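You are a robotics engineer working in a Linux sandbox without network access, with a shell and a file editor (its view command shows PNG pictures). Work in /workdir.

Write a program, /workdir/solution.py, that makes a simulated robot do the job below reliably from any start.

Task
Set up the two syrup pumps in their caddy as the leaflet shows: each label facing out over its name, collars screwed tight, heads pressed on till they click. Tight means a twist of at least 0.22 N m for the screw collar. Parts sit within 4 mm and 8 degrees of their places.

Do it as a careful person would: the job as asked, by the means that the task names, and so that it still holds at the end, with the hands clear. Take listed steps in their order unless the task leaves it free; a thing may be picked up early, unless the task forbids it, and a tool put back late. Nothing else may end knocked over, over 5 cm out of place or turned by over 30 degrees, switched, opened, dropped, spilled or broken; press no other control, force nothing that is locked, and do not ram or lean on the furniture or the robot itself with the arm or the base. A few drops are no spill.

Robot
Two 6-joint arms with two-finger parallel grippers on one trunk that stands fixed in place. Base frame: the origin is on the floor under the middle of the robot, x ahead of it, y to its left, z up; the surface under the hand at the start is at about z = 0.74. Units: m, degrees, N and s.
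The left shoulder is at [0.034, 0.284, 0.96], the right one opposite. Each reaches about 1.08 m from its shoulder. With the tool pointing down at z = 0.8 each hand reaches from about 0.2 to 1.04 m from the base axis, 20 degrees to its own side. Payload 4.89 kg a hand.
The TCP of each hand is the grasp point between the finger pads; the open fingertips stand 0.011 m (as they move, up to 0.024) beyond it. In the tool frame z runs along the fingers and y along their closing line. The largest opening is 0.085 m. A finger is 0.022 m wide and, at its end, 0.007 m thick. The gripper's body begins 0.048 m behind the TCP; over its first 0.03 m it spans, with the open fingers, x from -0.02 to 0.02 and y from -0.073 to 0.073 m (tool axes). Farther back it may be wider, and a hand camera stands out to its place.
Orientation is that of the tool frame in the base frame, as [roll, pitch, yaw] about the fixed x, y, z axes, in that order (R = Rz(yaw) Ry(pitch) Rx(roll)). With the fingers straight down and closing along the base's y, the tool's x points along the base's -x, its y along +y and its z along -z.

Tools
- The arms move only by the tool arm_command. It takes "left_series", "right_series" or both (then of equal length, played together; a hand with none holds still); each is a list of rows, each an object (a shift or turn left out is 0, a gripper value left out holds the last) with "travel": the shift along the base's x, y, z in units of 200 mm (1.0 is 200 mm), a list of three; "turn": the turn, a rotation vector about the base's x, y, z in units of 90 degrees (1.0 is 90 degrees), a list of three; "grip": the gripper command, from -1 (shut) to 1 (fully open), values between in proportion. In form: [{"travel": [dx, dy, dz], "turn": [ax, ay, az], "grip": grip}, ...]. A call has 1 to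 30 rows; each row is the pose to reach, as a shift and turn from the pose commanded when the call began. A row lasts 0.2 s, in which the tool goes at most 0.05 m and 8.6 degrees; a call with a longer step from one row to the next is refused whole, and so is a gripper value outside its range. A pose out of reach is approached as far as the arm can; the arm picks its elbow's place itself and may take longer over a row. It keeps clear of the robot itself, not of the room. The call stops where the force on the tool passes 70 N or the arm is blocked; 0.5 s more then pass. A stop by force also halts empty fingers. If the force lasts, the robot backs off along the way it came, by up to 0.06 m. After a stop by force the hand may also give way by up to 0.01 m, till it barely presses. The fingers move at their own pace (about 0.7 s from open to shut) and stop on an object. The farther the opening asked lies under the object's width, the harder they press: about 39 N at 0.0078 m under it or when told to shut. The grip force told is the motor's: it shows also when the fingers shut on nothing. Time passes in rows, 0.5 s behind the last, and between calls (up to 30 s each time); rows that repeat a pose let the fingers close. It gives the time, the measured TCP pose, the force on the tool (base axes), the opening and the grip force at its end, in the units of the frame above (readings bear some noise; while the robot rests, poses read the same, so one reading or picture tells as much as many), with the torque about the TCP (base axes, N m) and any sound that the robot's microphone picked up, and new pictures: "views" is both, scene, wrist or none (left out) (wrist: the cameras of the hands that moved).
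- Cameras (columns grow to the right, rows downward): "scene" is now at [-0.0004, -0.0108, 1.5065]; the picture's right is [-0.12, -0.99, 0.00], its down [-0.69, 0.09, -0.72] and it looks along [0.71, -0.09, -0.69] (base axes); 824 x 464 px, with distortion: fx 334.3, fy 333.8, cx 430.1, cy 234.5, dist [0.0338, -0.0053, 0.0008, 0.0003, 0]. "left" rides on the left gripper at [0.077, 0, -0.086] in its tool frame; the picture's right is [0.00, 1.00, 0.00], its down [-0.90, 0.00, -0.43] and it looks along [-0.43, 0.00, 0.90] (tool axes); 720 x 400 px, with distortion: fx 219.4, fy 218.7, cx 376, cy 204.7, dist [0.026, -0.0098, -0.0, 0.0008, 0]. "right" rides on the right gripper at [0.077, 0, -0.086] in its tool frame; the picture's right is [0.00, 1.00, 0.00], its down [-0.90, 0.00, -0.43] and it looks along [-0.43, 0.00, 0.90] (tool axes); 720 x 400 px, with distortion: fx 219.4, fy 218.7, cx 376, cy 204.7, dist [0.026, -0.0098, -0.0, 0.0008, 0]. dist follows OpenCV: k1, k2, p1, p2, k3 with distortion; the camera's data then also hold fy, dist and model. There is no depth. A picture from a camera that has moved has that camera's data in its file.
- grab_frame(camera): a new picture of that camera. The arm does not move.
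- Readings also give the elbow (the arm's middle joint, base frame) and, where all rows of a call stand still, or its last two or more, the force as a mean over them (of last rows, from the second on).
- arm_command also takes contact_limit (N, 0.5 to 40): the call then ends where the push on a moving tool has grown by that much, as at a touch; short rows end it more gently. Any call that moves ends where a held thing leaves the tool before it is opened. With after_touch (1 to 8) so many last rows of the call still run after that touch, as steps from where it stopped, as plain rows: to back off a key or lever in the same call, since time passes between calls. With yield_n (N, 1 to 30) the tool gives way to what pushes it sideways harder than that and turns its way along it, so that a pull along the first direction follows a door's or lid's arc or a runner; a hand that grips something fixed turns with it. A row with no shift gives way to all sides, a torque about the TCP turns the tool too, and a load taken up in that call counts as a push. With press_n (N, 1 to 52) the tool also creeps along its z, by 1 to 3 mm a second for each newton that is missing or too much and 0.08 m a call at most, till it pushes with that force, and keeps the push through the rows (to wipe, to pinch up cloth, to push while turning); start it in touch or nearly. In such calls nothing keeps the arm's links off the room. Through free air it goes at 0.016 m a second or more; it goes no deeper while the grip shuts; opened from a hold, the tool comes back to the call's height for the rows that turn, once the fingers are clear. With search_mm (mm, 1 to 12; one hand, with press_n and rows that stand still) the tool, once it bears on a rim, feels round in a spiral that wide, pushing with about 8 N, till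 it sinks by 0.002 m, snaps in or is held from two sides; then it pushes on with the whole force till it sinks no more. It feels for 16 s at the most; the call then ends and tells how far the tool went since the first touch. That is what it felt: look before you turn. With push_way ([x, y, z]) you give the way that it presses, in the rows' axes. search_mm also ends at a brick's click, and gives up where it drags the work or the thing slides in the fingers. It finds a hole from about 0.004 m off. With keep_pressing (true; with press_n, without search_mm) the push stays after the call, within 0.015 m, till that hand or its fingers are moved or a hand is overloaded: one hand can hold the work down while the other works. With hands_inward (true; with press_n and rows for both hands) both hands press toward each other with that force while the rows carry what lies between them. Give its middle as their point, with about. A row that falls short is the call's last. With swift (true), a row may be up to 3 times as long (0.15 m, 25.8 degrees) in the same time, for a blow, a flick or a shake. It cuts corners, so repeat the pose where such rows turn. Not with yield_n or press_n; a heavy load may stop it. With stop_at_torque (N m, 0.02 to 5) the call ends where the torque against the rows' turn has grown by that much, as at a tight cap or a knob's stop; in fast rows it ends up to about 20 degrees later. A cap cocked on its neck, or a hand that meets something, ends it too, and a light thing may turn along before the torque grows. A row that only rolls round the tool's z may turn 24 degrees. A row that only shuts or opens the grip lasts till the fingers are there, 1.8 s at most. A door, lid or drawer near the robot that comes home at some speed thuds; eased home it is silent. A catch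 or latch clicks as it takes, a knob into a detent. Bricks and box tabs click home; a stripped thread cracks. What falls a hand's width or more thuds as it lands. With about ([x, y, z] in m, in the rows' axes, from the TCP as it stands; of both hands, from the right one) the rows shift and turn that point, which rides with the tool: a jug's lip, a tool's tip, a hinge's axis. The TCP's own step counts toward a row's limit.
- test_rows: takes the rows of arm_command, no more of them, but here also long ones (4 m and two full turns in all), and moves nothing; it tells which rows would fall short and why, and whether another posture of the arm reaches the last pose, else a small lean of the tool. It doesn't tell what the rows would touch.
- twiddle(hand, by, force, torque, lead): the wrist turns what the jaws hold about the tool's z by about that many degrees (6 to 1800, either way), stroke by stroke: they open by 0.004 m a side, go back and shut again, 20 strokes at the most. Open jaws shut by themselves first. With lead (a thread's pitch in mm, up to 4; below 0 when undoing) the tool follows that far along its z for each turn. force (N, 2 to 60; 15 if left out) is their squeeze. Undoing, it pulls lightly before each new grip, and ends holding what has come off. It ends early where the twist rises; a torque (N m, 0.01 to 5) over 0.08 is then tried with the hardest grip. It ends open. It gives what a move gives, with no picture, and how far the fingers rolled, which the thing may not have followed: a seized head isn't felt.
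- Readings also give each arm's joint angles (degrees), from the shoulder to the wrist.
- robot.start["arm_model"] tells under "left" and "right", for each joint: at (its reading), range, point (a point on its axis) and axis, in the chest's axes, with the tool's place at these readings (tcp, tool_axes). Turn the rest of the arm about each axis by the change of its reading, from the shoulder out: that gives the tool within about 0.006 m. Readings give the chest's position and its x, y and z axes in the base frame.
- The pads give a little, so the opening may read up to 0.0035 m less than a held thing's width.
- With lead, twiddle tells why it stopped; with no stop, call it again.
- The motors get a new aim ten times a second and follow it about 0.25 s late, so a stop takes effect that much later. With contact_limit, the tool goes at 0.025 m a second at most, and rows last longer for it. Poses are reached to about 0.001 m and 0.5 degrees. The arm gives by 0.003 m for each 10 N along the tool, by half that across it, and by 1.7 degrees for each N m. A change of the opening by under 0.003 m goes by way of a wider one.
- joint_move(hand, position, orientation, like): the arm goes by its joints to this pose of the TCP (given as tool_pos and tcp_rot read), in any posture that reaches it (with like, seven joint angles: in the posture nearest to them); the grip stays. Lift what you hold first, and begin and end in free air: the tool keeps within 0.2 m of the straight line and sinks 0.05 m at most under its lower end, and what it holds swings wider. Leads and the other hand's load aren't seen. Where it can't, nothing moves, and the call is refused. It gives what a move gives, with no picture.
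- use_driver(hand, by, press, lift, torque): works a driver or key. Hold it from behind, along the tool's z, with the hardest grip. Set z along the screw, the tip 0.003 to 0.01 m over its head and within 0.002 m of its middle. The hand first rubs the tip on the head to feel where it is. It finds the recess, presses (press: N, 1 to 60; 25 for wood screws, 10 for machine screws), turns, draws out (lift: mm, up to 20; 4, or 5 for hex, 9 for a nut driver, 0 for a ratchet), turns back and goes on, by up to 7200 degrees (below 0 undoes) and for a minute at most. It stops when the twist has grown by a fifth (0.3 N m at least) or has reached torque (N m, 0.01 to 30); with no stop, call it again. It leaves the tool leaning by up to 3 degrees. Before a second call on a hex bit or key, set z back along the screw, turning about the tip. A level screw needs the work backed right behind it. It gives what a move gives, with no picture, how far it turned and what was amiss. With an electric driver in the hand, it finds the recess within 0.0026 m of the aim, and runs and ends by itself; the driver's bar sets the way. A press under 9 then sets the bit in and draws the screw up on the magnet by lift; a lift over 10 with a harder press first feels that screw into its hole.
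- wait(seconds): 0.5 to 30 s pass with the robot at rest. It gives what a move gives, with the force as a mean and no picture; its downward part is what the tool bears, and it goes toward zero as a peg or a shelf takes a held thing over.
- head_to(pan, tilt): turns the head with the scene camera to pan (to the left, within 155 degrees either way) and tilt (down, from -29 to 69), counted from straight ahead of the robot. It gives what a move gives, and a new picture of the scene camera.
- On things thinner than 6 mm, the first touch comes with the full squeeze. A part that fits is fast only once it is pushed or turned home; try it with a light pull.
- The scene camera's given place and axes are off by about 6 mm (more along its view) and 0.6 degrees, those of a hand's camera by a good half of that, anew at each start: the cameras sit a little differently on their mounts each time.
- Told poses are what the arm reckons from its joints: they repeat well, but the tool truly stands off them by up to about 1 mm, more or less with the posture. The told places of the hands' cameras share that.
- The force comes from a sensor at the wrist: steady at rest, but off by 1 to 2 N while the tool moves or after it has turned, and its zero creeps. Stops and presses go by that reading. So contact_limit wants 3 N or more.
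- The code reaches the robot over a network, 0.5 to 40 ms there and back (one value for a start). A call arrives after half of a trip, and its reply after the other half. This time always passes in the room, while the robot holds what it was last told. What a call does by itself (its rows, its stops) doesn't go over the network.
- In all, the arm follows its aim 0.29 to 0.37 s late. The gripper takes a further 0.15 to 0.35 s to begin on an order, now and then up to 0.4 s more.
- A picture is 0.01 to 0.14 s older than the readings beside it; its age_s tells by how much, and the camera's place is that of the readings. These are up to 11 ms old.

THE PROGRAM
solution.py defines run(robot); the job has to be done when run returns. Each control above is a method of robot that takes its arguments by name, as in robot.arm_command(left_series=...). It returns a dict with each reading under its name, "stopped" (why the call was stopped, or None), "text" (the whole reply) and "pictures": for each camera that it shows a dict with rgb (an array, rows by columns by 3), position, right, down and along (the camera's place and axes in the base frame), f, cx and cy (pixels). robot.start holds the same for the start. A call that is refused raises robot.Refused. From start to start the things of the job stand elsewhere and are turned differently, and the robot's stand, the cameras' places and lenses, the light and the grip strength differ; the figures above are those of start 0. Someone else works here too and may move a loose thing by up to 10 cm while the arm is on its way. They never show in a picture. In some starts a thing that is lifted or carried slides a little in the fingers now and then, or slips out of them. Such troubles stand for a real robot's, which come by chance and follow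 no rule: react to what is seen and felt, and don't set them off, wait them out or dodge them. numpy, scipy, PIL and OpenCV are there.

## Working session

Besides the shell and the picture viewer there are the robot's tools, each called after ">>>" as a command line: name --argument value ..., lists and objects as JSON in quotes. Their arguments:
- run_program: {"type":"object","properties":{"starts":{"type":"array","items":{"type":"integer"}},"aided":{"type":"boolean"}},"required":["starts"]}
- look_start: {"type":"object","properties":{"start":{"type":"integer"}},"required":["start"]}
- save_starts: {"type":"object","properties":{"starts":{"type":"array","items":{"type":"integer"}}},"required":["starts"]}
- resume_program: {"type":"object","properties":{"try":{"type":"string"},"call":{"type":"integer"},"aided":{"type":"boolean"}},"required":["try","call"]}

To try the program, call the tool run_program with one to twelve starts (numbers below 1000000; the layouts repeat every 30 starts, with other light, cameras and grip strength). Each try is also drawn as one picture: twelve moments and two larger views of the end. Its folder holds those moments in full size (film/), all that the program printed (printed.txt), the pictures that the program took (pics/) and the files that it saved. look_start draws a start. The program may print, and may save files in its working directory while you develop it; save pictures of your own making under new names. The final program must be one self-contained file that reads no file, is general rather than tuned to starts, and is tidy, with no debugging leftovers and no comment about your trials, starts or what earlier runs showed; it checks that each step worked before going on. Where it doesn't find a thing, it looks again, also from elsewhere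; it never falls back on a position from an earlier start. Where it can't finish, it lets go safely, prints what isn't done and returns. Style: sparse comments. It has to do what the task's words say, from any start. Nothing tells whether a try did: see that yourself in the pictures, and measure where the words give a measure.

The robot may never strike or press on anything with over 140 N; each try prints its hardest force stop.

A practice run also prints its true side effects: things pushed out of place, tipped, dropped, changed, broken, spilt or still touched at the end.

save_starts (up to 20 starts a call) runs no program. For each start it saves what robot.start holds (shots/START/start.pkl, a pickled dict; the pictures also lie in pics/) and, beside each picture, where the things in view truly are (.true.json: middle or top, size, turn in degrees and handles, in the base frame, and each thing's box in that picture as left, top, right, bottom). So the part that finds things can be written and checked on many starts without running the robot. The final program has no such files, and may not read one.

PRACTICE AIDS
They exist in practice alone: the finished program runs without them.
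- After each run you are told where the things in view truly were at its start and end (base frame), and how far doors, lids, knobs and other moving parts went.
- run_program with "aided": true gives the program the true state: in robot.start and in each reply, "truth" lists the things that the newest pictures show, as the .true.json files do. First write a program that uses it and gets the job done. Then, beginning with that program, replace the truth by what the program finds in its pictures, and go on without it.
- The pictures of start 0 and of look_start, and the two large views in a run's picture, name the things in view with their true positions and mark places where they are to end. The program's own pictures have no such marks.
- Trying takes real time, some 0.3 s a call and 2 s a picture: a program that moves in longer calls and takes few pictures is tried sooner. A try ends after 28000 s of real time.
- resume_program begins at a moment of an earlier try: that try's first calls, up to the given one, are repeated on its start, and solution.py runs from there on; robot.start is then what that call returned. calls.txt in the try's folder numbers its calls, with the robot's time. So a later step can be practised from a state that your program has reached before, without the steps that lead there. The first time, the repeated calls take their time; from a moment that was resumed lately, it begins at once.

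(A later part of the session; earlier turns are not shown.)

```bash
cd /workdir && ls -la . src && cat src/a_geometry.py && cat src/b_parts.py
```

```text
.:
total 136
drwxr-xr-x  8 agent agent 4096 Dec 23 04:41 .
drwxr-xr-x 22 root  root  4096 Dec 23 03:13 ..
-rw-r--r--  1 agent agent 1913 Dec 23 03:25 camlib.py
-rw-r--r--  1 agent agent  212 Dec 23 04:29 det.sh
-rw-r--r--  1 agent agent 3041 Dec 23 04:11 dev.py
-rw-r--r--  1 agent agent 3087 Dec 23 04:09 dims.py
-rw-r--r--  1 agent agent  429 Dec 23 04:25 ed.py
-rw-r--r--  1 agent agent 2203 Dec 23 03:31 explib.py
-rw-r--r--  1 agent agent 4378 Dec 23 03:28 grip_fit.npz
-rw-r--r--  1 agent agent 4737 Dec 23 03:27 grip_fit.py
-rw-r--r--  1 agent agent  550 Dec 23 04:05 logs.py
-rw-r--r--  1 agent agent  693 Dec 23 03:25 mont.py
drwxr-xr-x  2 agent agent 4096 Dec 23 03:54 old
drwxr-xr-x  2 agent agent 4096 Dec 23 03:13 pics
drwxr-xr-x 40 agent agent 4096 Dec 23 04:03 runs
drwxr-xr-x 32 agent agent 4096 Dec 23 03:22 shots
-rw-r--r--  1 agent agent 6186 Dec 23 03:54 solution.py
drwxr-xr-x  2 agent agent 4096 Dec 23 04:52 src
drwxr-xr-x  3 agent agent 4096 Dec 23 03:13 start0
-rw-r--r--  1 agent agent 1192 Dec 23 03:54 survey_exp.py
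-rw-r--r--  1 agent agent  577 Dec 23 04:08 t1.py
-rw-r--r--  1 agent agent  650 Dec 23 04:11 t2.py
-rw-r--r--  1 agent agent  357 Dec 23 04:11 t3.py
-rw-r--r--  1 agent agent  964 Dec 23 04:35 t4.py
-rw-r--r--  1 agent agent  407 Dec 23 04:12 t4s.py
-rw-r--r--  1 agent agent  335 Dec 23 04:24 t5.py
-rw-r--r--  1 agent agent  992 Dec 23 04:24 t6.py
-rw-r--r--  1 agent agent  823 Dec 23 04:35 t7.py
-rw-r--r--  1 agent agent 1002 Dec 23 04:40 t8.py
-rw-r--r--  1 agent agent 1470 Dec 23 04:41 t9.py
-rw-r--r--  1 agent agent  285 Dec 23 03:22 tr.py

src:
total 64
drwxr-xr-x 2 agent agent  4096 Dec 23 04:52 .
drwxr-xr-x 8 agent agent  4096 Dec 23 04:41 ..
-rw-r--r-- 1 agent agent  4235 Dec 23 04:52 a_geometry.py
-rw-r--r-- 1 agent agent  7413 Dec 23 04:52 b_parts.py
-rw-r--r-- 1 agent agent 14279 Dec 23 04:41 c_vision.py
-rw-r--r-- 1 agent agent  7227 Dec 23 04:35 d_search.py
-rw-r--r-- 1 agent agent   812 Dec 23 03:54 dev_log.py
-rw-r--r-- 1 agent agent 11795 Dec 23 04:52 e_plan.py
"""Sets up two syrup pumps in their caddy, in the order of the leaflet."""
import collections
import copy
import functools
import itertools

import cv2
import numpy as np
from scipy import fft, ndimage
from scipy.spatial.transform import Rotation

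TABLE = 0.74
X, Y, Z = np.eye(3)
HANDS = ("right", "left")
SIDE = {"right": -1.0, "left": 1.0}


class Trouble(Exception):
    """A step did not work."""


# ---------------------------------------------------------------- geometry

def norm(v):
    return np.linalg.norm(v, axis=-1)


def unit(v):
    return v / np.maximum(norm(v), 1e-12)[..., None]


def wrap(degrees):
    return (degrees + 180.0) % 360.0 - 180.0


def shift(offset):
    pose = np.eye(4)
    pose[:3, 3] = offset
    return pose


def spin(rotvec):
    """Pose turned by a rotation vector in degrees."""
    pose = np.eye(4)
    pose[:3, :3] = cv2.Rodrigues(np.radians(np.asarray(rotvec, float)))[0]
    return pose


def spin_about(point, rotvec):
    return shift(point) @ spin(rotvec) @ shift(-np.asarray(point))


def on_table(x, y, yaw):
    return shift([x, y, TABLE]) @ spin(Z * yaw)


def inv(pose):
    return np.linalg.inv(pose)


def carry(pose, points):
    return np.asarray(points) @ pose[:3, :3].T + pose[:3, 3]


def turn_between(a, b):
    return Rotation.from_matrix(b[:3, :3] @ a[:3, :3].T).as_rotvec(degrees=True)


def apart(a, b):
    return norm(a[:3, 3] - b[:3, 3])


def yaw_of(pose):
    return np.degrees(np.arctan2(pose[1, 0], pose[0, 0]))


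def tilt_of(pose):
    return np.degrees(np.arccos(np.clip(pose[2, 2], -1, 1)))


def blend(a, b, share):
    pose = spin(turn_between(a, b) * share) @ a
    pose[:3, 3] = a[:3, 3] + (b[:3, 3] - a[:3, 3]) * share
    return pose


def line(a, b, step=0.04, degrees=8.0):
    count = int(max(1, np.ceil(apart(a, b) / step), np.ceil(norm(turn_between(a, b)) / degrees)))
    return [blend(a, b, (k + 1) / count) for k in range(count)]


DOWN = spin(Y * 180)


def pointing(yaw, tilt=0.0, roll=0.0):
    """Tool turned down; a positive tilt lowers its camera."""
    return spin(Z * yaw) @ spin(X * roll) @ spin(-Y * tilt) @ DOWN


# ---------------------------------------------------------------- the arms

MOUNT = np.array([0.06, -0.42, 0.96])
UPPER_ARM, FOREARM, OFFSET, WRIST, TOOL = 0.425, 0.392, 0.134, 0.1, 0.242
JOINT_LOW = np.array([-70, -40, 12, -45, 15, -170])
JOINT_HIGH = np.array([70, 105, 150, 260, 165, 170])
FULL_OPENING = 0.085


def mirror(hand):
    return np.array([1.0, -SIDE[hand], 1.0])


def distance_from(hand, point):
    return norm((np.asarray(point) - MOUNT * mirror(hand))[..., :2])


def solve_arm(hand, poses):
    """Joint angles (NaN out of reach) and the corner points of the arm, from the wrist inward."""
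    flip = mirror(hand)
    poses = np.asarray(poses).reshape(-1, 4, 4)
    tool_x, tool_z = poses[:, :3, 0] * flip, poses[:, :3, 2] * flip
    wrist = poses[:, :3, 3] * flip - TOOL * tool_z - MOUNT
    with np.errstate(invalid="ignore"):
        q1 = np.arctan2(wrist[:, 1], wrist[:, 0]) - np.arcsin(OFFSET / norm(wrist[:, :2]))
        out = np.stack([np.cos(q1), np.sin(q1), 0 * q1], 1)
        across = np.cross(Z, out)
        pitch = np.arctan2(-(tool_z * out).sum(1), -tool_z[:, 2])
        link = out * np.cos(pitch)[:, None] - Z * np.sin(pitch)[:, None]
        end = wrist - WRIST * link - OFFSET * across
        q3 = np.arccos(((end ** 2).sum(1) - UPPER_ARM ** 2 - FOREARM ** 2) / (2 * UPPER_ARM * FOREARM))
        q2 = (np.arctan2((end * out).sum(1), end[:, 2])
              - np.arctan2(FOREARM * np.sin(q3), UPPER_ARM + FOREARM * np.cos(q3)))
        q5 = np.arccos((tool_z * across).sum(1))
        q6 = np.arctan2(-(np.cross(tool_z, link) * tool_x).sum(1), -(link * tool_x).sum(1))
        joints = np.degrees(np.stack([q1, q2, q3, q2 + q3 - pitch, q5, q6], 1))
        joints[~((joints >= JOINT_LOW) & (joints <= JOINT_HIGH)).all(1)] = np.nan
    elbow = UPPER_ARM * (out * np.sin(q2)[:, None] + Z * np.cos(q2)[:, None])
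    corners = np.stack([wrist, wrist - WRIST * link, end, elbow], 1)
    return joints, (corners + MOUNT) * flip


def fingertip(opening):
    """How far the fingertips stand beyond the TCP."""
    return np.sqrt(0.0571 ** 2 - (opening / 2 - 0.005) ** 2) - 0.032


# ---------------------------------------------------------------- shapes

MM = 0.001


def at(x=0.0, y=0.0, z=0.0):
    return shift(np.array([x, y, z]) * MM)


class Solid:
    """Convex piece: a rounded rectangle drawn out along z, perhaps tapering. Sizes in mm."""

    def __init__(self, colour, width, depth, low, high, frame=at(), corner=0.0, taper=(1, 1)):
        self.colour, self.corner = colour, corner * MM
        self.half = np.array([width, depth, high - low]) * MM / 2
        self.pose = frame @ at(z=(low + high) / 2)
        outline = []
        for quarter, sign in enumerate([(1, 1), (-1, 1), (-1, -1), (1, -1)]):
            for angle in np.radians(90 * quarter + np.linspace(0, 90, 7 if corner else 1)):
                outline.append(sign * (self.half[:2] - self.corner)
                               + self.corner * np.array([np.cos(angle), np.sin(angle)]))
        outline = np.array(outline)
        outline = outline[norm(outline - np.roll(outline, 1, 0)) > 1e-6]
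        foot, top = (carry(self.pose, np.c_[outline * scale, np.full(len(outline), end * self.half[2])])
                     for scale, end in zip(taper, (-1, 1)))
        self.corners = np.r_[foot, top]
        sides = unit(np.cross(np.roll(foot, -1, 0) - foot, top - foot))
        up = np.tile(self.pose[:3, 2], (len(foot), 1))
        self.normals = np.r_[sides, -up[:1], up[:1]]
        self.offsets = (self.normals * np.r_[foot, foot[:1], top[:1]]).sum(1)

        starts, ends = np.r_[foot, foot, top], np.r_[top, np.roll(foot, -1, 0), np.roll(top, -1, 0)]
        counts = np.maximum(1, np.round(norm(ends - starts) / 0.004)).astype(int)
        index = np.repeat(np.arange(len(counts)), counts)
        steps = ((ends - starts) / counts[:, None])[index]
        middles = starts[index] + steps * (np.concatenate([np.arange(c) for c in counts])[:, None] + 0.5)
        # For each bit of edge: its middle, its extent and the normals of the two faces that meet there.
        self.edges = np.stack([middles, steps, np.r_[sides, sides, sides][index],
                               np.r_[np.roll(sides, 1, 0), -up, up][index]], 1)

    def skin(self):
        """Points spread over the surface."""
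        spacing = np.clip(self.half.min(), 0.006, 0.012)
        axes = [np.linspace(-h, h, int(np.ceil(2 * h / spacing)) + 1) for h in self.half]
        points = np.stack(np.meshgrid(*axes), -1).reshape(-1, 3)
        points = points[(np.abs(points) > self.half - 1e-9).any(1)]
        core = np.clip(points[:, :2], self.corner - self.half[:2], self.half[:2] - self.corner)
        rest = points[:, :2] - core
        points[:, :2] = core + unit(rest) * np.minimum(norm(rest), self.corner)[:, None]
        return carry(self.pose, points)

    def moved(self, pose):
        """The same piece in another frame, good for measuring clearance only."""
        twin = copy.copy(self)
        twin.skin, twin.corners, twin.pose = carry(pose, self.skin), carry(pose, self.corners), pose @ self.pose
        return twin


def outside(local, half, corner):
    """Signed distance of points from a solid, in its own frame."""
    excess = np.abs(local) - half
    flat = excess[..., :2] + np.asarray(corner)[..., None]
    across = norm(np.maximum(flat, 0)) + np.minimum(flat.max(-1), 0) - corner
    along = excess[..., 2]
    return np.hypot(np.maximum(across, 0), np.maximum(along, 0)) + np.minimum(np.maximum(across, along), 0)


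def rod(colour, diameter, low, high, frame=at(), taper=(1, 1)):
    return Solid(colour, diameter, diameter, low, high, frame, diameter / 2, taper)


def bar(colour, width, thickness, start, end, corner=0.0):
    """Solid between two points (y, z)."""
    dy, dz = np.subtract(end, start)
    frame = at(0, *start) @ spin(X * np.degrees(np.arctan2(-dy, dz)))
    return Solid(colour, width, thickness, 0, np.hypot(dy, dz), frame, corner)


def pocket_walls(x):
    return [Solid("steel", 63.6, 2.5, 8, 45, at(x, 30) @ spin(Z * turn) @ at(y=30.55)) for turn in (0, 90, 180, 270)]


def bottle(colour):
    return [Solid(colour, 53.6, 53.6, 88.9, 89, corner=11), Solid("syrup", 53, 53, 3, 88.6, corner=11),
            Solid("glass", 56, 56, 0, 100, corner=12), rod("glass", 46, 100, 110), rod("glass", 31, 110, 132)]


# Glass and syrup show no edges that can be relied on.
SHAPES = {
    "caddy": [Solid("steel", 183, 138, 0, 8), *pocket_walls(-50), *pocket_walls(50),
              Solid("steel", 171.5, 2.5, 8, 13, at(y=-61.75)),
              *[Solid("steel", 2.5, 60.5, 8, 13, at(x, -30.25)) for x in (-84.5, 84.5)]],
    "catcher": [Solid("black", 160, 53.6, 0, 16.6, corner=6.5)],
    "lime": bottle("green"),
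    "mango": bottle("orange"),
    "barrel": [rod("white", 7.6, 0, 64), rod("white", 21, 64, 72.5, taper=(0.36, 1)), rod("white", 21, 72.5, 134),
               rod("white", 30, 118, 121)],
    "plunger": [rod("blue", 14.4, 0, 44), rod("blue", 10, 44, 92)],
    "collar": [rod("gold", 40, 0, 19), rod("gold", 29, 19, 32.6), rod("hole", 11.4, 32.5, 32.7)],
    "head": [rod("black", 30, 0, 22.5), rod("black", 30, 22.5, 24, taper=(1, 0.9)),
             bar("black", 7.5, 7.5, (-14, 17), (-49.3, 17), 3.75),
             bar("black", 7.5, 7.5, (-49.3, 17), (-58, 9.5), 3.75)],
    "stand": [Solid("steel", 70, 250, 0, 5), *[rod("steel", 21.4, 5, 44.5, at(y=y)) for y in (-93, -31)],
              *[rod("steel", 29, 5, 126, at(y=y)) for y in (31, 93)],
              *[rod("hole", 22.5, 125.9, 126.1, at(y=y)) for y in (31, 93)]],
    "leaflet": [bar("white", 420, 3, (-95, 0), (54, 265)), Solid("glass", 420, 180, 0, 15, at(y=5)),
                Solid("glass", 420, 130, 0, 85, at(y=30))],
}


@functools.lru_cache(None)
def gripper(opening_mm):
    """The hand in the tool frame: four pieces for the fingers, then links, body, camera and wrist."""
    half, tip = opening_mm / 2, fingertip(opening_mm * MM) / MM
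    knee = np.array([55, -63.5]) + np.array([7, -23.5]) * opening_mm * MM / FULL_OPENING
    solids = []
    for side in (-1, 1):
        solids[:0] = [Solid("hand", 22, 7, tip - 37.5, tip, at(y=side * (half + 3.5))),
                      Solid("hand", 15, 6, tip - 45, tip - 8, at(y=side * (half + 10)))]
        solids += [bar("hand", 39, 14, (side * 13, -77), (side * (half + 10), tip - 41)),
                   bar("hand", 27, 13, (side * knee[0], knee[1]), (side * (half + 25), tip - 46))]
    return solids + [Solid("hand", 24, 40, -62, -48), Solid("hand", 75, 85, -150, -62, corner=37),
                     Solid("camera", 70, 60, -135, -75, at(x=78), corner=15), rod("camera", 95, -290, -150)]


class Thing:
    """Something on the table; a part that has been fitted knows what it sits on."""

    def __init__(self, kind, pose, solids=None):
        self.kind, self.pose, self.solids = kind, pose, solids or SHAPES[kind]
        self.support = None
        corners = np.concatenate([solid.corners for solid in self.solids])
        self.middle = (corners.min(0) + corners.max(0)) / 2
        self.radius = norm(corners - self.middle).max()

    @property
    def centre(self):
        return carry(self.pose, self.middle)

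    def moved(self, pose):
        twin = copy.copy(self)
        twin.pose = pose
        return twin

    def distance(self, points):
        return np.min([outside(carry(inv(self.pose @ solid.pose), points), solid.half, solid.corner)
                       for solid in self.solids], 0)
```

```bash
cd /workdir && cat src/c_vision.py && cat src/d_search.py; cat /tmp/bash_jobs.1000/536234602468/stdout
```

```text
# ---------------------------------------------------------------- pictures

CAMERA = shift([0.0768, 0, -0.0859]) @ spin(-Y * 25.5) @ spin(Z * 90)
# Straight stretches of the open hand's outline, in mm of the tool frame.
HAND_OUTLINE = np.array([
    [10.81, 43.01, 7.21, 10.58, 48.07, 7.72], [-5.43, 42.64, 10.98, 7.44, 42.53, 10.57],
    [-10.94, 42.49, -21.65, -11.51, 42.9, 9.82], [7.26, 55.55, -2.41, 7.16, 55.64, -19.85],
    [16.43, 21.78, -58.11, 16.33, 30.25, -48.21], [17.09, 38.28, -57.01, 16.8, 32.9, -63.39],
    [-11.78, 60.91, -47.31, -10.54, 61.36, -37.98], [12.04, 73.5, -40.98, 12.1, 70.99, -60.11],
    [10.02, 6.12, -48.95, 9.87, 10.16, -48.45], [10.79, -1.19, -51.23, 9.73, 2.66, -49.93],
    [7.13, 60.8, -31.54, 7.02, 65.59, -33.17]]).reshape(-1, 2, 3) * MM
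SCATTER = np.random.default_rng(0).standard_normal((1200, 6)) * np.linspace(0, 1.3, 1200)[:, None] ** 0.3


def ramp(value, low, high):
    return np.clip((value - low) / (high - low), 0, 1)


def likeness(colour, rgb):
    """How much pixels look like a colour, from 0 to 1."""
    red, green, blue = (rgb[..., k] + 4 for k in range(3))
    top, least = np.maximum(np.maximum(red, green), blue), np.minimum(np.minimum(red, green), blue)
    vivid = 1 - least / top
    if colour in ("black", "hole"):
        return ramp(top, 120, 60) * ramp(top - least, 40, 20)
    if colour == "green":
        return ramp(1 - np.maximum(red, blue) / green, 0.1, 0.25)
    if colour == "blue":
        return ramp(1 - red / blue, 0.15, 0.4)
    if colour in ("orange", "gold"):
        hue = (green - blue) / np.maximum(red - blue, 1)
        return ramp(1 - blue / red, 0.25, 0.5) * ramp(hue, 0.25, 0.4) * ramp(hue, 1.2, 1.0)
    if colour == "white":
        return ramp(least, 70, 190) * ramp(vivid, 0.35, 0.2)
    if colour == "ivory":
        return ramp((red + green) / 2 - blue, -5, 15) * likeness("white", rgb)
    if colour == "vivid":
        return np.maximum(ramp(vivid, 0.2, 0.3) * ramp(top, 30, 50), ramp(1 - 2 * red / (green + blue), 0.07, 0.12))
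    return ramp(vivid, 0.5, 0.3)


def sample(image, pixels):
    flat = np.nan_to_num(pixels).reshape(len(pixels), -1, 2).astype(np.float32)
    values = cv2.remap(image, flat, None, cv2.INTER_CUBIC, borderMode=cv2.BORDER_REPLICATE)
    return values.reshape(pixels.shape[:-1] + image.shape[2:]).astype(np.float32)


class View:
    """A picture of a hand camera, free of distortion and colour cast."""

    def __init__(self, picture, tool, mount, opening, held=None):
        self.tool, self.mount, self.opening, self.held = tool, mount, opening, held
        self.lens = np.array([[picture["f"], 0, picture["cx"]],
                              [0, picture.get("fy", picture["f"]), picture["cy"]], [0, 0, 1]])
        raw = np.asarray(picture["rgb"], np.float32)
        self.size = np.array(raw.shape[1::-1])
        source = cv2.initUndistortRectifyMap(self.lens, np.asarray(picture.get("dist", np.zeros(5)), float), None,
                                             self.lens, tuple(self.size), cv2.CV_32FC2)[0]
        self.framed = np.pad(((source > 2) & (source < self.size - 3)).all(-1)[3:-3, 3:-3], 3)
        some = raw[::4, ::4].reshape(-1, 3)
        grey = some[(np.ptp(some, axis=1) < 0.25 * some.max(1)) & (some[:, 1] > 60) & (some[:, 1] < 190)]
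        cast = np.median(grey / grey.mean(1, keepdims=True), 0) if len(grey) else np.ones(3)
        self.rgb = np.clip(cv2.remap(raw, source, None, cv2.INTER_CUBIC) / cast, 0, 255).astype(np.uint8)

    @property
    def pose(self):
        return self.tool @ self.mount

    @property
    def eye(self):
        return self.pose[:3, 3]

    def pixels(self, local):
        return local[..., :2] / np.maximum(local[..., 2:], 0.004) * np.diag(self.lens)[:2] + self.lens[:2, 2]

    def project(self, points):
        return self.pixels(carry(inv(self.pose), points))

    def cover(self, things, margin):
        """Mask of the pixels that these things take up."""
        mask = np.zeros(self.framed.shape, np.uint8)
        for thing in things:
            for solid in thing.solids:
                local = carry(inv(self.pose) @ thing.pose, np.r_[solid.corners, solid.edges[:, 0]])
                local = local[local[:, 2] > 0.005]
                if solid.colour != "camera" and len(local):
                    cv2.fillConvexPoly(mask, cv2.convexHull(np.round(self.pixels(local)).astype(np.int32)), 1)
        return cv2.dilate(mask, np.ones((2 * margin + 1,) * 2, np.uint8)) > 0

    def free(self):
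        return self.framed & ~self.cover([Thing("hand", self.tool, gripper(round(self.opening / MM)))], 5)

    def shows(self, points):
        column, row = np.moveaxis(np.clip(np.round(self.project(points)), 0, self.size - 1).astype(int), -1, 0)
        return self.free[row, column]

    def crossings(self, points, things):
        """For the lines of sight through points: where they enter and leave each solid (0 at the point, 1 at the eye)."""
        solids = [(thing.pose, solid) for thing in things for solid in thing.solids if solid.colour != "glass"]
        normals = [solid.normals @ pose[:3, :3].T for pose, solid in solids]
        offsets = np.concatenate([solid.offsets + n @ pose[:3, 3] for n, (pose, solid) in zip(normals, solids)])
        first = np.cumsum([0] + [len(n) for n in normals[:-1]])
        normals = np.concatenate(normals)
        height = (points @ normals.T - offsets + 0.0001).astype(np.float32)
        slope = ((self.eye - points) @ normals.T + 1e-9).astype(np.float32)
        where = -height / slope
        enter = np.maximum.reduceat(np.where(slope < 0, where, -np.inf), first, 1)
        leave = np.minimum.reduceat(np.where(slope > 0, where, np.inf), first, 1)
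        return enter, leave, np.array([solid.colour for _, solid in solids])

    def in_the_way(self, thing, others):
        sight = thing.centre - self.eye
        others = [*others, self.held] if self.held else others
        return [other for other in others
                if norm(np.cross(other.centre - self.eye, unit(sight))) < other.radius + thing.radius]


def twist(change, pivot):
    """Small move: a shift and a turn in radians about the pivot."""
    return shift(change[:3]) @ spin_about(pivot, np.degrees(change[3:6]))


class Edges:
    """Model edges in one picture, with the picture's edges that lie across each of them."""

    STEP = 0.5

    def __init__(self, view, points, tangents, outward, colours, pivot, reach):
        pixels = view.project(points)
        along = view.project(points + tangents / 2) - view.project(points - tangents / 2)
        across = unit(along)[:, ::-1] * [1, -1]
        across *= np.sign(((view.project(points + outward * 1e-4) - pixels) * across).sum(1) + 1e-12)[:, None]
        self.weight = np.minimum(norm(along), 5.0) / 5
        slope = np.stack([((view.project(points + axis * 1e-5) - pixels) * across).sum(1) / 1e-5
                          for axis in (X, Y, Z)], 1)
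        self.jacobian = np.c_[slope, np.cross(points - pivot, slope)]

        offsets = np.arange(-reach - 2, reach + 2.01, self.STEP)
        spots = pixels[:, None] + across[:, None] * offsets[:, None]
        profile = np.mean([sample(view.rgb, spots + side * unit(along)[:, None]) for side in (-1, 0, 1)], 0)
        contrast = norm(profile[:, 4:-2] - profile[:, 2:-4])
        before, here, after = contrast[:, :-2], contrast[:, 1:-1], contrast[:, 2:]
        self.strength = ((here > before) & (here >= after)) * here ** 2 / (here ** 2 + 20.0 ** 2)
        self.offset = offsets[4:-4] + self.STEP * np.clip(
            (after - before) / np.maximum(4 * here - 2 * before - 2 * after, 1e-3), -0.5, 0.5)
        for colour in set(colours):
            rows = colours == colour
            like = likeness(colour.lstrip("~"), profile[rows])
            inner, outer = like[:, :-8], like[:, 8:]
            if colour[0] == "~" or colour == "steel":
                self.strength[rows] *= np.maximum(inner, outer)
            elif colour == "white":
                step = profile[rows, :-8] - profile[rows, 8:]
                warmer = ramp(step @ np.float32([0.5, 0.5, -1]), -2, 5)
                self.strength[rows] *= ramp(inner, 0.0, 0.6) * (0.5 * warmer + 0.5 * (step[..., 1] > 0))
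            elif colour in ("black", "hole"):
                self.strength[rows] *= (0.3 + 0.7 * inner) * (profile[rows, 5:-3] > profile[rows, 3:-5])[..., 1]
            else:
                self.strength[rows] *= ramp(inner - outer, 0.0, 0.5)
        best = np.argsort(-self.strength, 1)[:, :2 + int(reach) // 3]
        self.strength, self.offset = (np.take_along_axis(a, best, 1) for a in (self.strength, self.offset))


def best_change(edges, freedom):
    """The move within the freedom (6 x n, one standard deviation a column) that lays the edges best.

    Also gives how well each edge is then matched."""
    jacobian, weight, strength, offset = (np.concatenate([getattr(e, name) for e in edges])
                                          for name in ("jacobian", "weight", "strength", "offset"))
    jacobian = jacobian @ freedom
    count = freedom.shape[1]

    def match(shifts, blur):
        return strength * np.exp(-0.5 * ((offset - shifts[:, None]) / blur) ** 2)

    grid = np.arange(-40, 41) * 0.5
    some = np.arange(0, len(weight), 1 + len(weight) // 700)
    table = (strength[some, None] * np.exp(-0.5 * ((offset[some, None] - grid[:, None]) / 1.2) ** 2)).max(2)
    trials = SCATTER[:, :count]
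    cells = np.clip(np.round(trials @ jacobian[some].T * 2) + 40, 0, 80).astype(int)
    scores = table[np.arange(len(some)), cells] @ weight[some] - 0.3 * (trials ** 2).sum(1)
    results = []
    for change in trials[np.argsort(-scores)[:3]]:
        for blur in (1.5, 1.2, 1.0, 0.8, 0.7, 0.7, 0.7):
            share = match(jacobian @ change, blur)
            aim = (share * offset).sum(1) / (share.sum(1) + 1e-9)
            trust = weight * share.max(1)
            change = np.linalg.solve(jacobian.T @ (jacobian * trust[:, None]) + 0.5 * np.eye(count),
                                     jacobian.T @ (trust * aim))
        matched = match(jacobian @ change, 0.9).max(1)
        results.append((weight @ matched - 0.3 * change @ change, freedom @ change, matched))
    return max(results, key=lambda result: result[0])[1:]


def visible_edges(thing, view, others):
    """Edges of the thing that the view shows; the colours of those inside its outline begin with ~."""
    solids = [solid for solid in thing.solids if solid.colour not in ("glass", "syrup")]
    colours = np.concatenate([[solid.colour] * len(solid.edges) for solid in solids])
    points, tangents, one, other = np.moveaxis(np.concatenate([s.edges for s in solids]) @ thing.pose[:3, :3].T, 1, 0)
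    points = points + thing.pose[:3, 3]
    sight = view.eye - points
    faces = ((one * sight).sum(1) > 0).astype(int) + ((other * sight).sum(1) > 0)
    keep = np.flatnonzero((faces == 1) | ((faces == 2) & ((one * other).sum(1) < 0.7)))
    keep = keep[view.shows(points[keep]) & (norm(sight[keep]) < 0.6)]
    if len(keep) < 4:
        return None
    enter, leave, crossed = view.crossings(points[keep], [thing, *view.in_the_way(thing, others)])
    hidden = ((enter < leave) & (leave > 0) & (enter < 1)).any(1)
    inner = (faces[keep] == 2) | ((enter < leave) & (crossed == colours[keep, None])).any(1)
    colours = np.where(inner, np.char.add("~", colours[keep]), colours[keep])[~hidden]
    keep = keep[~hidden]
    return (points[keep], tangents[keep], (one + other)[keep], colours) if len(keep) >= 4 else None


def freedom(*ways):
    """Columns for best_change from (axis, mm) shifts and (axis, degrees, "turn") turns."""
    return np.array([np.r_[0 * axis, axis * np.radians(amount)] if turn else np.r_[axis * amount * MM, 0 * axis]
                     for axis, amount, *turn in ways]).T


def fit(thing, views, others, ways, reach=10):
    """The thing laid onto the pictures, the share of its outline that is matched, and how much of it is seen."""
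    quality = seen = 0.0
    for scale, span in ((1.0, reach), (0.3, 4)):
        edges, outline = [], []
        for view in views:
            found = visible_edges(thing, view, others)
            if found:
                edges.append(Edges(view, *found, thing.centre, span))
                outline.append(~np.char.startswith(found[3], "~") | (found[3] == "~steel"))
        if not edges:
            return thing, 0.0, 0.0
        change, matched = best_change(edges, ways * scale)
        thing = thing.moved(twist(change, thing.centre) @ thing.pose)
        weight = np.concatenate([e.weight for e in edges]) * np.concatenate(outline)
        seen = weight.sum()
        quality = weight @ matched / max(seen, 1e-6)
    return thing, quality, seen


def find_mount(views):
    """Where the camera truly sits on the hand, from the outline of the open fingers."""
    view = copy.copy(views[0])
    view.rgb, view.tool, view.mount = np.mean([v.rgb for v in views], 0).astype(np.float32), np.eye(4), CAMERA
    ends = np.r_[HAND_OUTLINE, HAND_OUTLINE[:, ::-1] * [1, -1, 1]]
    share = np.linspace(0, 1, 7)[:, None]
    points = (ends[:, :1] * (1 - share) + ends[:, 1:] * share).reshape(-1, 3)
    tangents = np.repeat((ends[:, 1] - ends[:, 0]) / 6, 7, 0)
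    outward = np.cross(tangents, points - view.eye)
    bright = cv2.GaussianBlur(np.clip(view.rgb[..., 1], 45, 90), (0, 0), 2.0)
    across = unit(view.project(points + outward * 0.01) - view.project(points))
    shifts = np.array(list(itertools.product(range(-8, 9), range(-8, 9), range(-14, 15, 2)))) * MM
    pixels = view.pixels(carry(inv(CAMERA), points) - shifts[:, None])
    contrast = (sample(bright, pixels + 2.5 * across) - sample(bright, pixels - 2.5 * across)).sum(1)
    view.mount = CAMERA @ shift(shifts[contrast.argmax()])
    ways = freedom(*[(axis, 3) for axis in (X, Y, Z)], *[(axis, 0.6, "turn") for axis in (X, Y, Z)])
    for span in (6, 3):
        shown = view.project(points)[:, 1] < view.size[1] - 8
        edges = Edges(view, points[shown], tangents[shown], outward[shown], np.full(shown.sum(), "black"),
                      view.eye, span)
        view.mount = inv(twist(best_change([edges], ways)[0], view.eye)) @ view.mount
    return view.mount


# ---------------------------------------------------------------- finding things

CELL = 0.002
AREA = np.array([[0.40, -0.64], [1.20, 0.64]])
UPRIGHT = at()
# How a thing can lie: its pose, the yaws to try, and the colours to look for, each at its height (mm).
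RESTS = {
    "leaflet": [(UPRIGHT, range(-106, -73, 2), [("white", 6), ("steel", 3)])],
    "stand": [(UPRIGHT, range(0, 360, 3), [("hole", 126), ("steel", 3)])],
    "caddy": [(UPRIGHT, range(0, 360, 3), [("steel", 44.5), ("steel", 6)])],
    "lime": [(UPRIGHT, range(0, 90, 6), [("green", 88.95)])],
    "mango": [(UPRIGHT, range(0, 90, 6), [("orange", 88.95)])],
    "catcher": [(UPRIGHT, range(0, 180, 4), [("black", 10)])],
    "plunger": [(at(z=6), [0], [("blue", 75)]), (at(z=7) @ spin(X * 90), range(0, 360, 6), [("blue", 7)])],
    "collar": [(UPRIGHT, [0], [("gold", 16)]), (at(z=33) @ spin(X * 180), [0], [("gold", 22)]),
               (at(z=20) @ spin(X * 90), range(0, 360, 15), [("gold", 20)])],
    "head": [(pose, range(0, 360, 8), [("black", height)]) for pose, height in (
        (UPRIGHT, 17), (at(z=24) @ spin(Y * 180), 8),
        (at(z=15) @ spin(X * 11) @ spin(Y * 90), 11), (at(z=15) @ spin(X * 11) @ spin(-Y * 90), 11))],
    "barrel": [(at(z=4) @ spin(X * 84.7), range(0, 360, 4), [("ivory", 9), ("ivory", 12), ("steel", 9)])],
}
COUNTS = {"plunger": 2, "collar": 2, "head": 2, "barrel": 2}


def from_above(view, image, height, cell=CELL):
    """The image as it falls on a level plane; rows run along x, columns along y."""
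    plane = np.array([[0, cell, AREA[0, 0]], [cell, 0, AREA[0, 1]], [0, 0, height], [0, 0, 1]])
    rows, columns = np.round((AREA[1] - AREA[0]) / cell).astype(int)
    onto = view.lens @ inv(view.pose)[:3] @ plane
    flat = cv2.warpPerspective(image.astype(np.float32), onto, (columns, rows),
                               flags=cv2.INTER_LINEAR | cv2.WARP_INVERSE_MAP)
    return flat * (np.add.outer(onto[2, 1] * np.arange(rows), onto[2, 0] * np.arange(columns)) + onto[2, 2] > 0.03)


def edge_directions(image):
    """Edges as vectors of the doubled angle, all clear ones of about the same length."""
    slope = cv2.Sobel(image, cv2.CV_32F, 0, 1) + 1j * cv2.Sobel(image, cv2.CV_32F, 1, 0)
    doubled = slope ** 2 / (np.abs(slope) ** 2 + 80.0 ** 2)
    return np.array([doubled.real, doubled.imag], np.float32)


def plan_view(views, colour, height, known):
    """What the views agree on at this height: the colour, or for bare steel the edges."""
    tall = [Thing("", thing.pose, [solid]) for thing in known for solid in thing.solids
            if solid.colour != "glass" and carry(thing.pose, solid.corners)[:, 2].max() > height + 0.012]
    total = count = 0
    for view in views:
        shown = from_above(view, view.free & ~view.cover(tall + [view.held] * bool(view.held), 1), height) > 0.99
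        if colour == "steel":
            layers = edge_directions(from_above(view, view.rgb[..., 1], height))
        else:
            layers = from_above(view, likeness(colour, view.rgb.astype(np.float32)), height)[None]
        total, count = total + layers * shown, count + shown
    usual = total.sum() / max(count.sum(), 1) * (colour != "steel")
    return ((total - count * usual) / (count + 0.5)).astype(np.float32)


def stencil(thing, colour, height):
    """What plan_view shows of a thing whose centre is at the origin."""
    span = int((thing.radius + 0.012) / CELL)
    x, y = np.mgrid[-span:span + 1, -span:span + 1] * CELL
    if colour == "hole":
        thing = Thing("", thing.pose, [solid for solid in thing.solids if solid.colour == colour])
    distance = np.min([thing.distance(np.dstack([x, y, 0 * x + height + dz])) for dz in (-0.004, 0, 0.004)], 0)
    if colour == "steel":
        return np.float32(ramp(distance, 0.0015, -0.001) * 150)
    inner = distance <= 1e-6
    ring = ndimage.binary_dilation(inner, iterations=5) & ~ndimage.binary_dilation(inner)
    return np.float32(inner / inner.sum() - ring / ring.sum())


def guesses(kind, rest, views, known):
    """Likely poses of a thing, best first, with their scores."""
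    pose, yaws, looks = rest
    pose = shift(-Thing(kind, pose).centre * [1, 1, 0]) @ pose
    plans = [plan_view(views, colour, TABLE + height * MM, known) for colour, height in looks]
    patterns = [stencil(Thing(kind, pose), colour, height * MM) for colour, height in looks]
    (rows, columns), span = plans[0].shape[1:], len(patterns[0]) // 2
    size = [fft.next_fast_len(length + span, True) for length in (rows, columns)]
    spectra = [fft.rfft2(plan, size) for plan in plans]

    def agreement(yaw):
        product = 0
        for (colour, _), pattern, spectrum in zip(looks, patterns, spectra):
            turned = cv2.warpAffine(pattern, cv2.getRotationMatrix2D((span, span), yaw + 180.0, 1), pattern.shape)
            kernels = edge_directions(turned) if colour == "steel" else turned[None]
            product = product + (spectrum * fft.rfft2(kernels * (2 / np.abs(kernels).sum()), size)).sum(0)
        return fft.irfft2(product / len(looks), size)[span:span + rows, span:span + columns]

    found = []
    for sector in np.array_split(yaws, 1 + (yaws[-1] - yaws[0]) // 120):
        scores = np.array([agreement(yaw) for yaw in sector])
        best = scores.max(0)
        for row, column in np.argwhere((best == ndimage.maximum_filter(best, 15)) & (best > 0.08)):
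            place = AREA[0] + np.array([row, column]) * CELL
            found.append((best[row, column], on_table(*place, sector[scores[:, row, column].argmax()]) @ pose))
    return sorted(found, key=lambda guess: -guess[0])


def lying_freedom(thing, mm=3.0):
    ways = [(X, mm), (Y, mm), (Z, np.degrees(mm * MM / thing.radius), "turn")]
    if thing.kind == "barrel" or tilt_of(thing.pose) > 20:
        ways += [(Z, mm), (unit(np.cross(Z, thing.pose[:3, 2])), mm, "turn")]
    return freedom(*ways)


def nearest_views(thing, views, count=8):
    views = [view for view in views if view.shows(carry(thing.pose, thing.solids[0].corners)).any()]
    return sorted(views, key=lambda view: norm(view.eye - thing.centre))[:count]


def overlaps(thing, others):
    points = carry(thing.pose, [thing.middle, thing.solids[-1].pose[:3, 3]])
    return any(other.distance(points).min() < -0.001 or norm(other.centre - thing.centre) < 0.012 for other in others)


def search(kind, rests, views, known, tries=6):
    """The things of this kind that the views seem to show, best first, with their scores."""
    results = []
    for rest in rests:
        things = ((score, Thing(kind, pose)) for score, pose in guesses(kind, rest, views, known)
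                  if kind != "leaflet" or (pose[0, 3] > 0.85 and abs(pose[1, 3]) < 0.35))
        for score, thing in itertools.islice(((s, t) for s, t in things if not overlaps(t, known)), tries):
            thing, quality, seen = fit(thing, nearest_views(thing, views), known, lying_freedom(thing), 7)
            results.append((np.sqrt(score * quality) * seen / (seen + 5), thing, score, quality, seen))
    kept = []
    for result in sorted(results, key=lambda result: -result[0]):
        if not overlaps(result[1], known + [other[1] for other in kept]):
            kept.append(result)
    return kept
head (0, 0) [ 4.  4.  7. 23. 99.] [0.   0.81 0.88 1.01] 1.3
head (0, 19) [ 6.  7.  8. 16. 99.] [0.   0.65 0.83 0.89] 1.46
head (1, 0) [1. 1. 1. 1. 1.] [1.12 1.15 1.2  1.22] 1.67
head (1, 19) [1. 1. 1. 1. 1.] [1.03 1.08 1.15 1.15] 1.65
head (2, 0) [1. 1. 1. 1. 2.] [1.2  1.24 1.24 1.27] 1.75
head (2, 19) [1. 1. 1. 1. 1.] [1.1  1.14 1.19 1.2 ] 1.75
```

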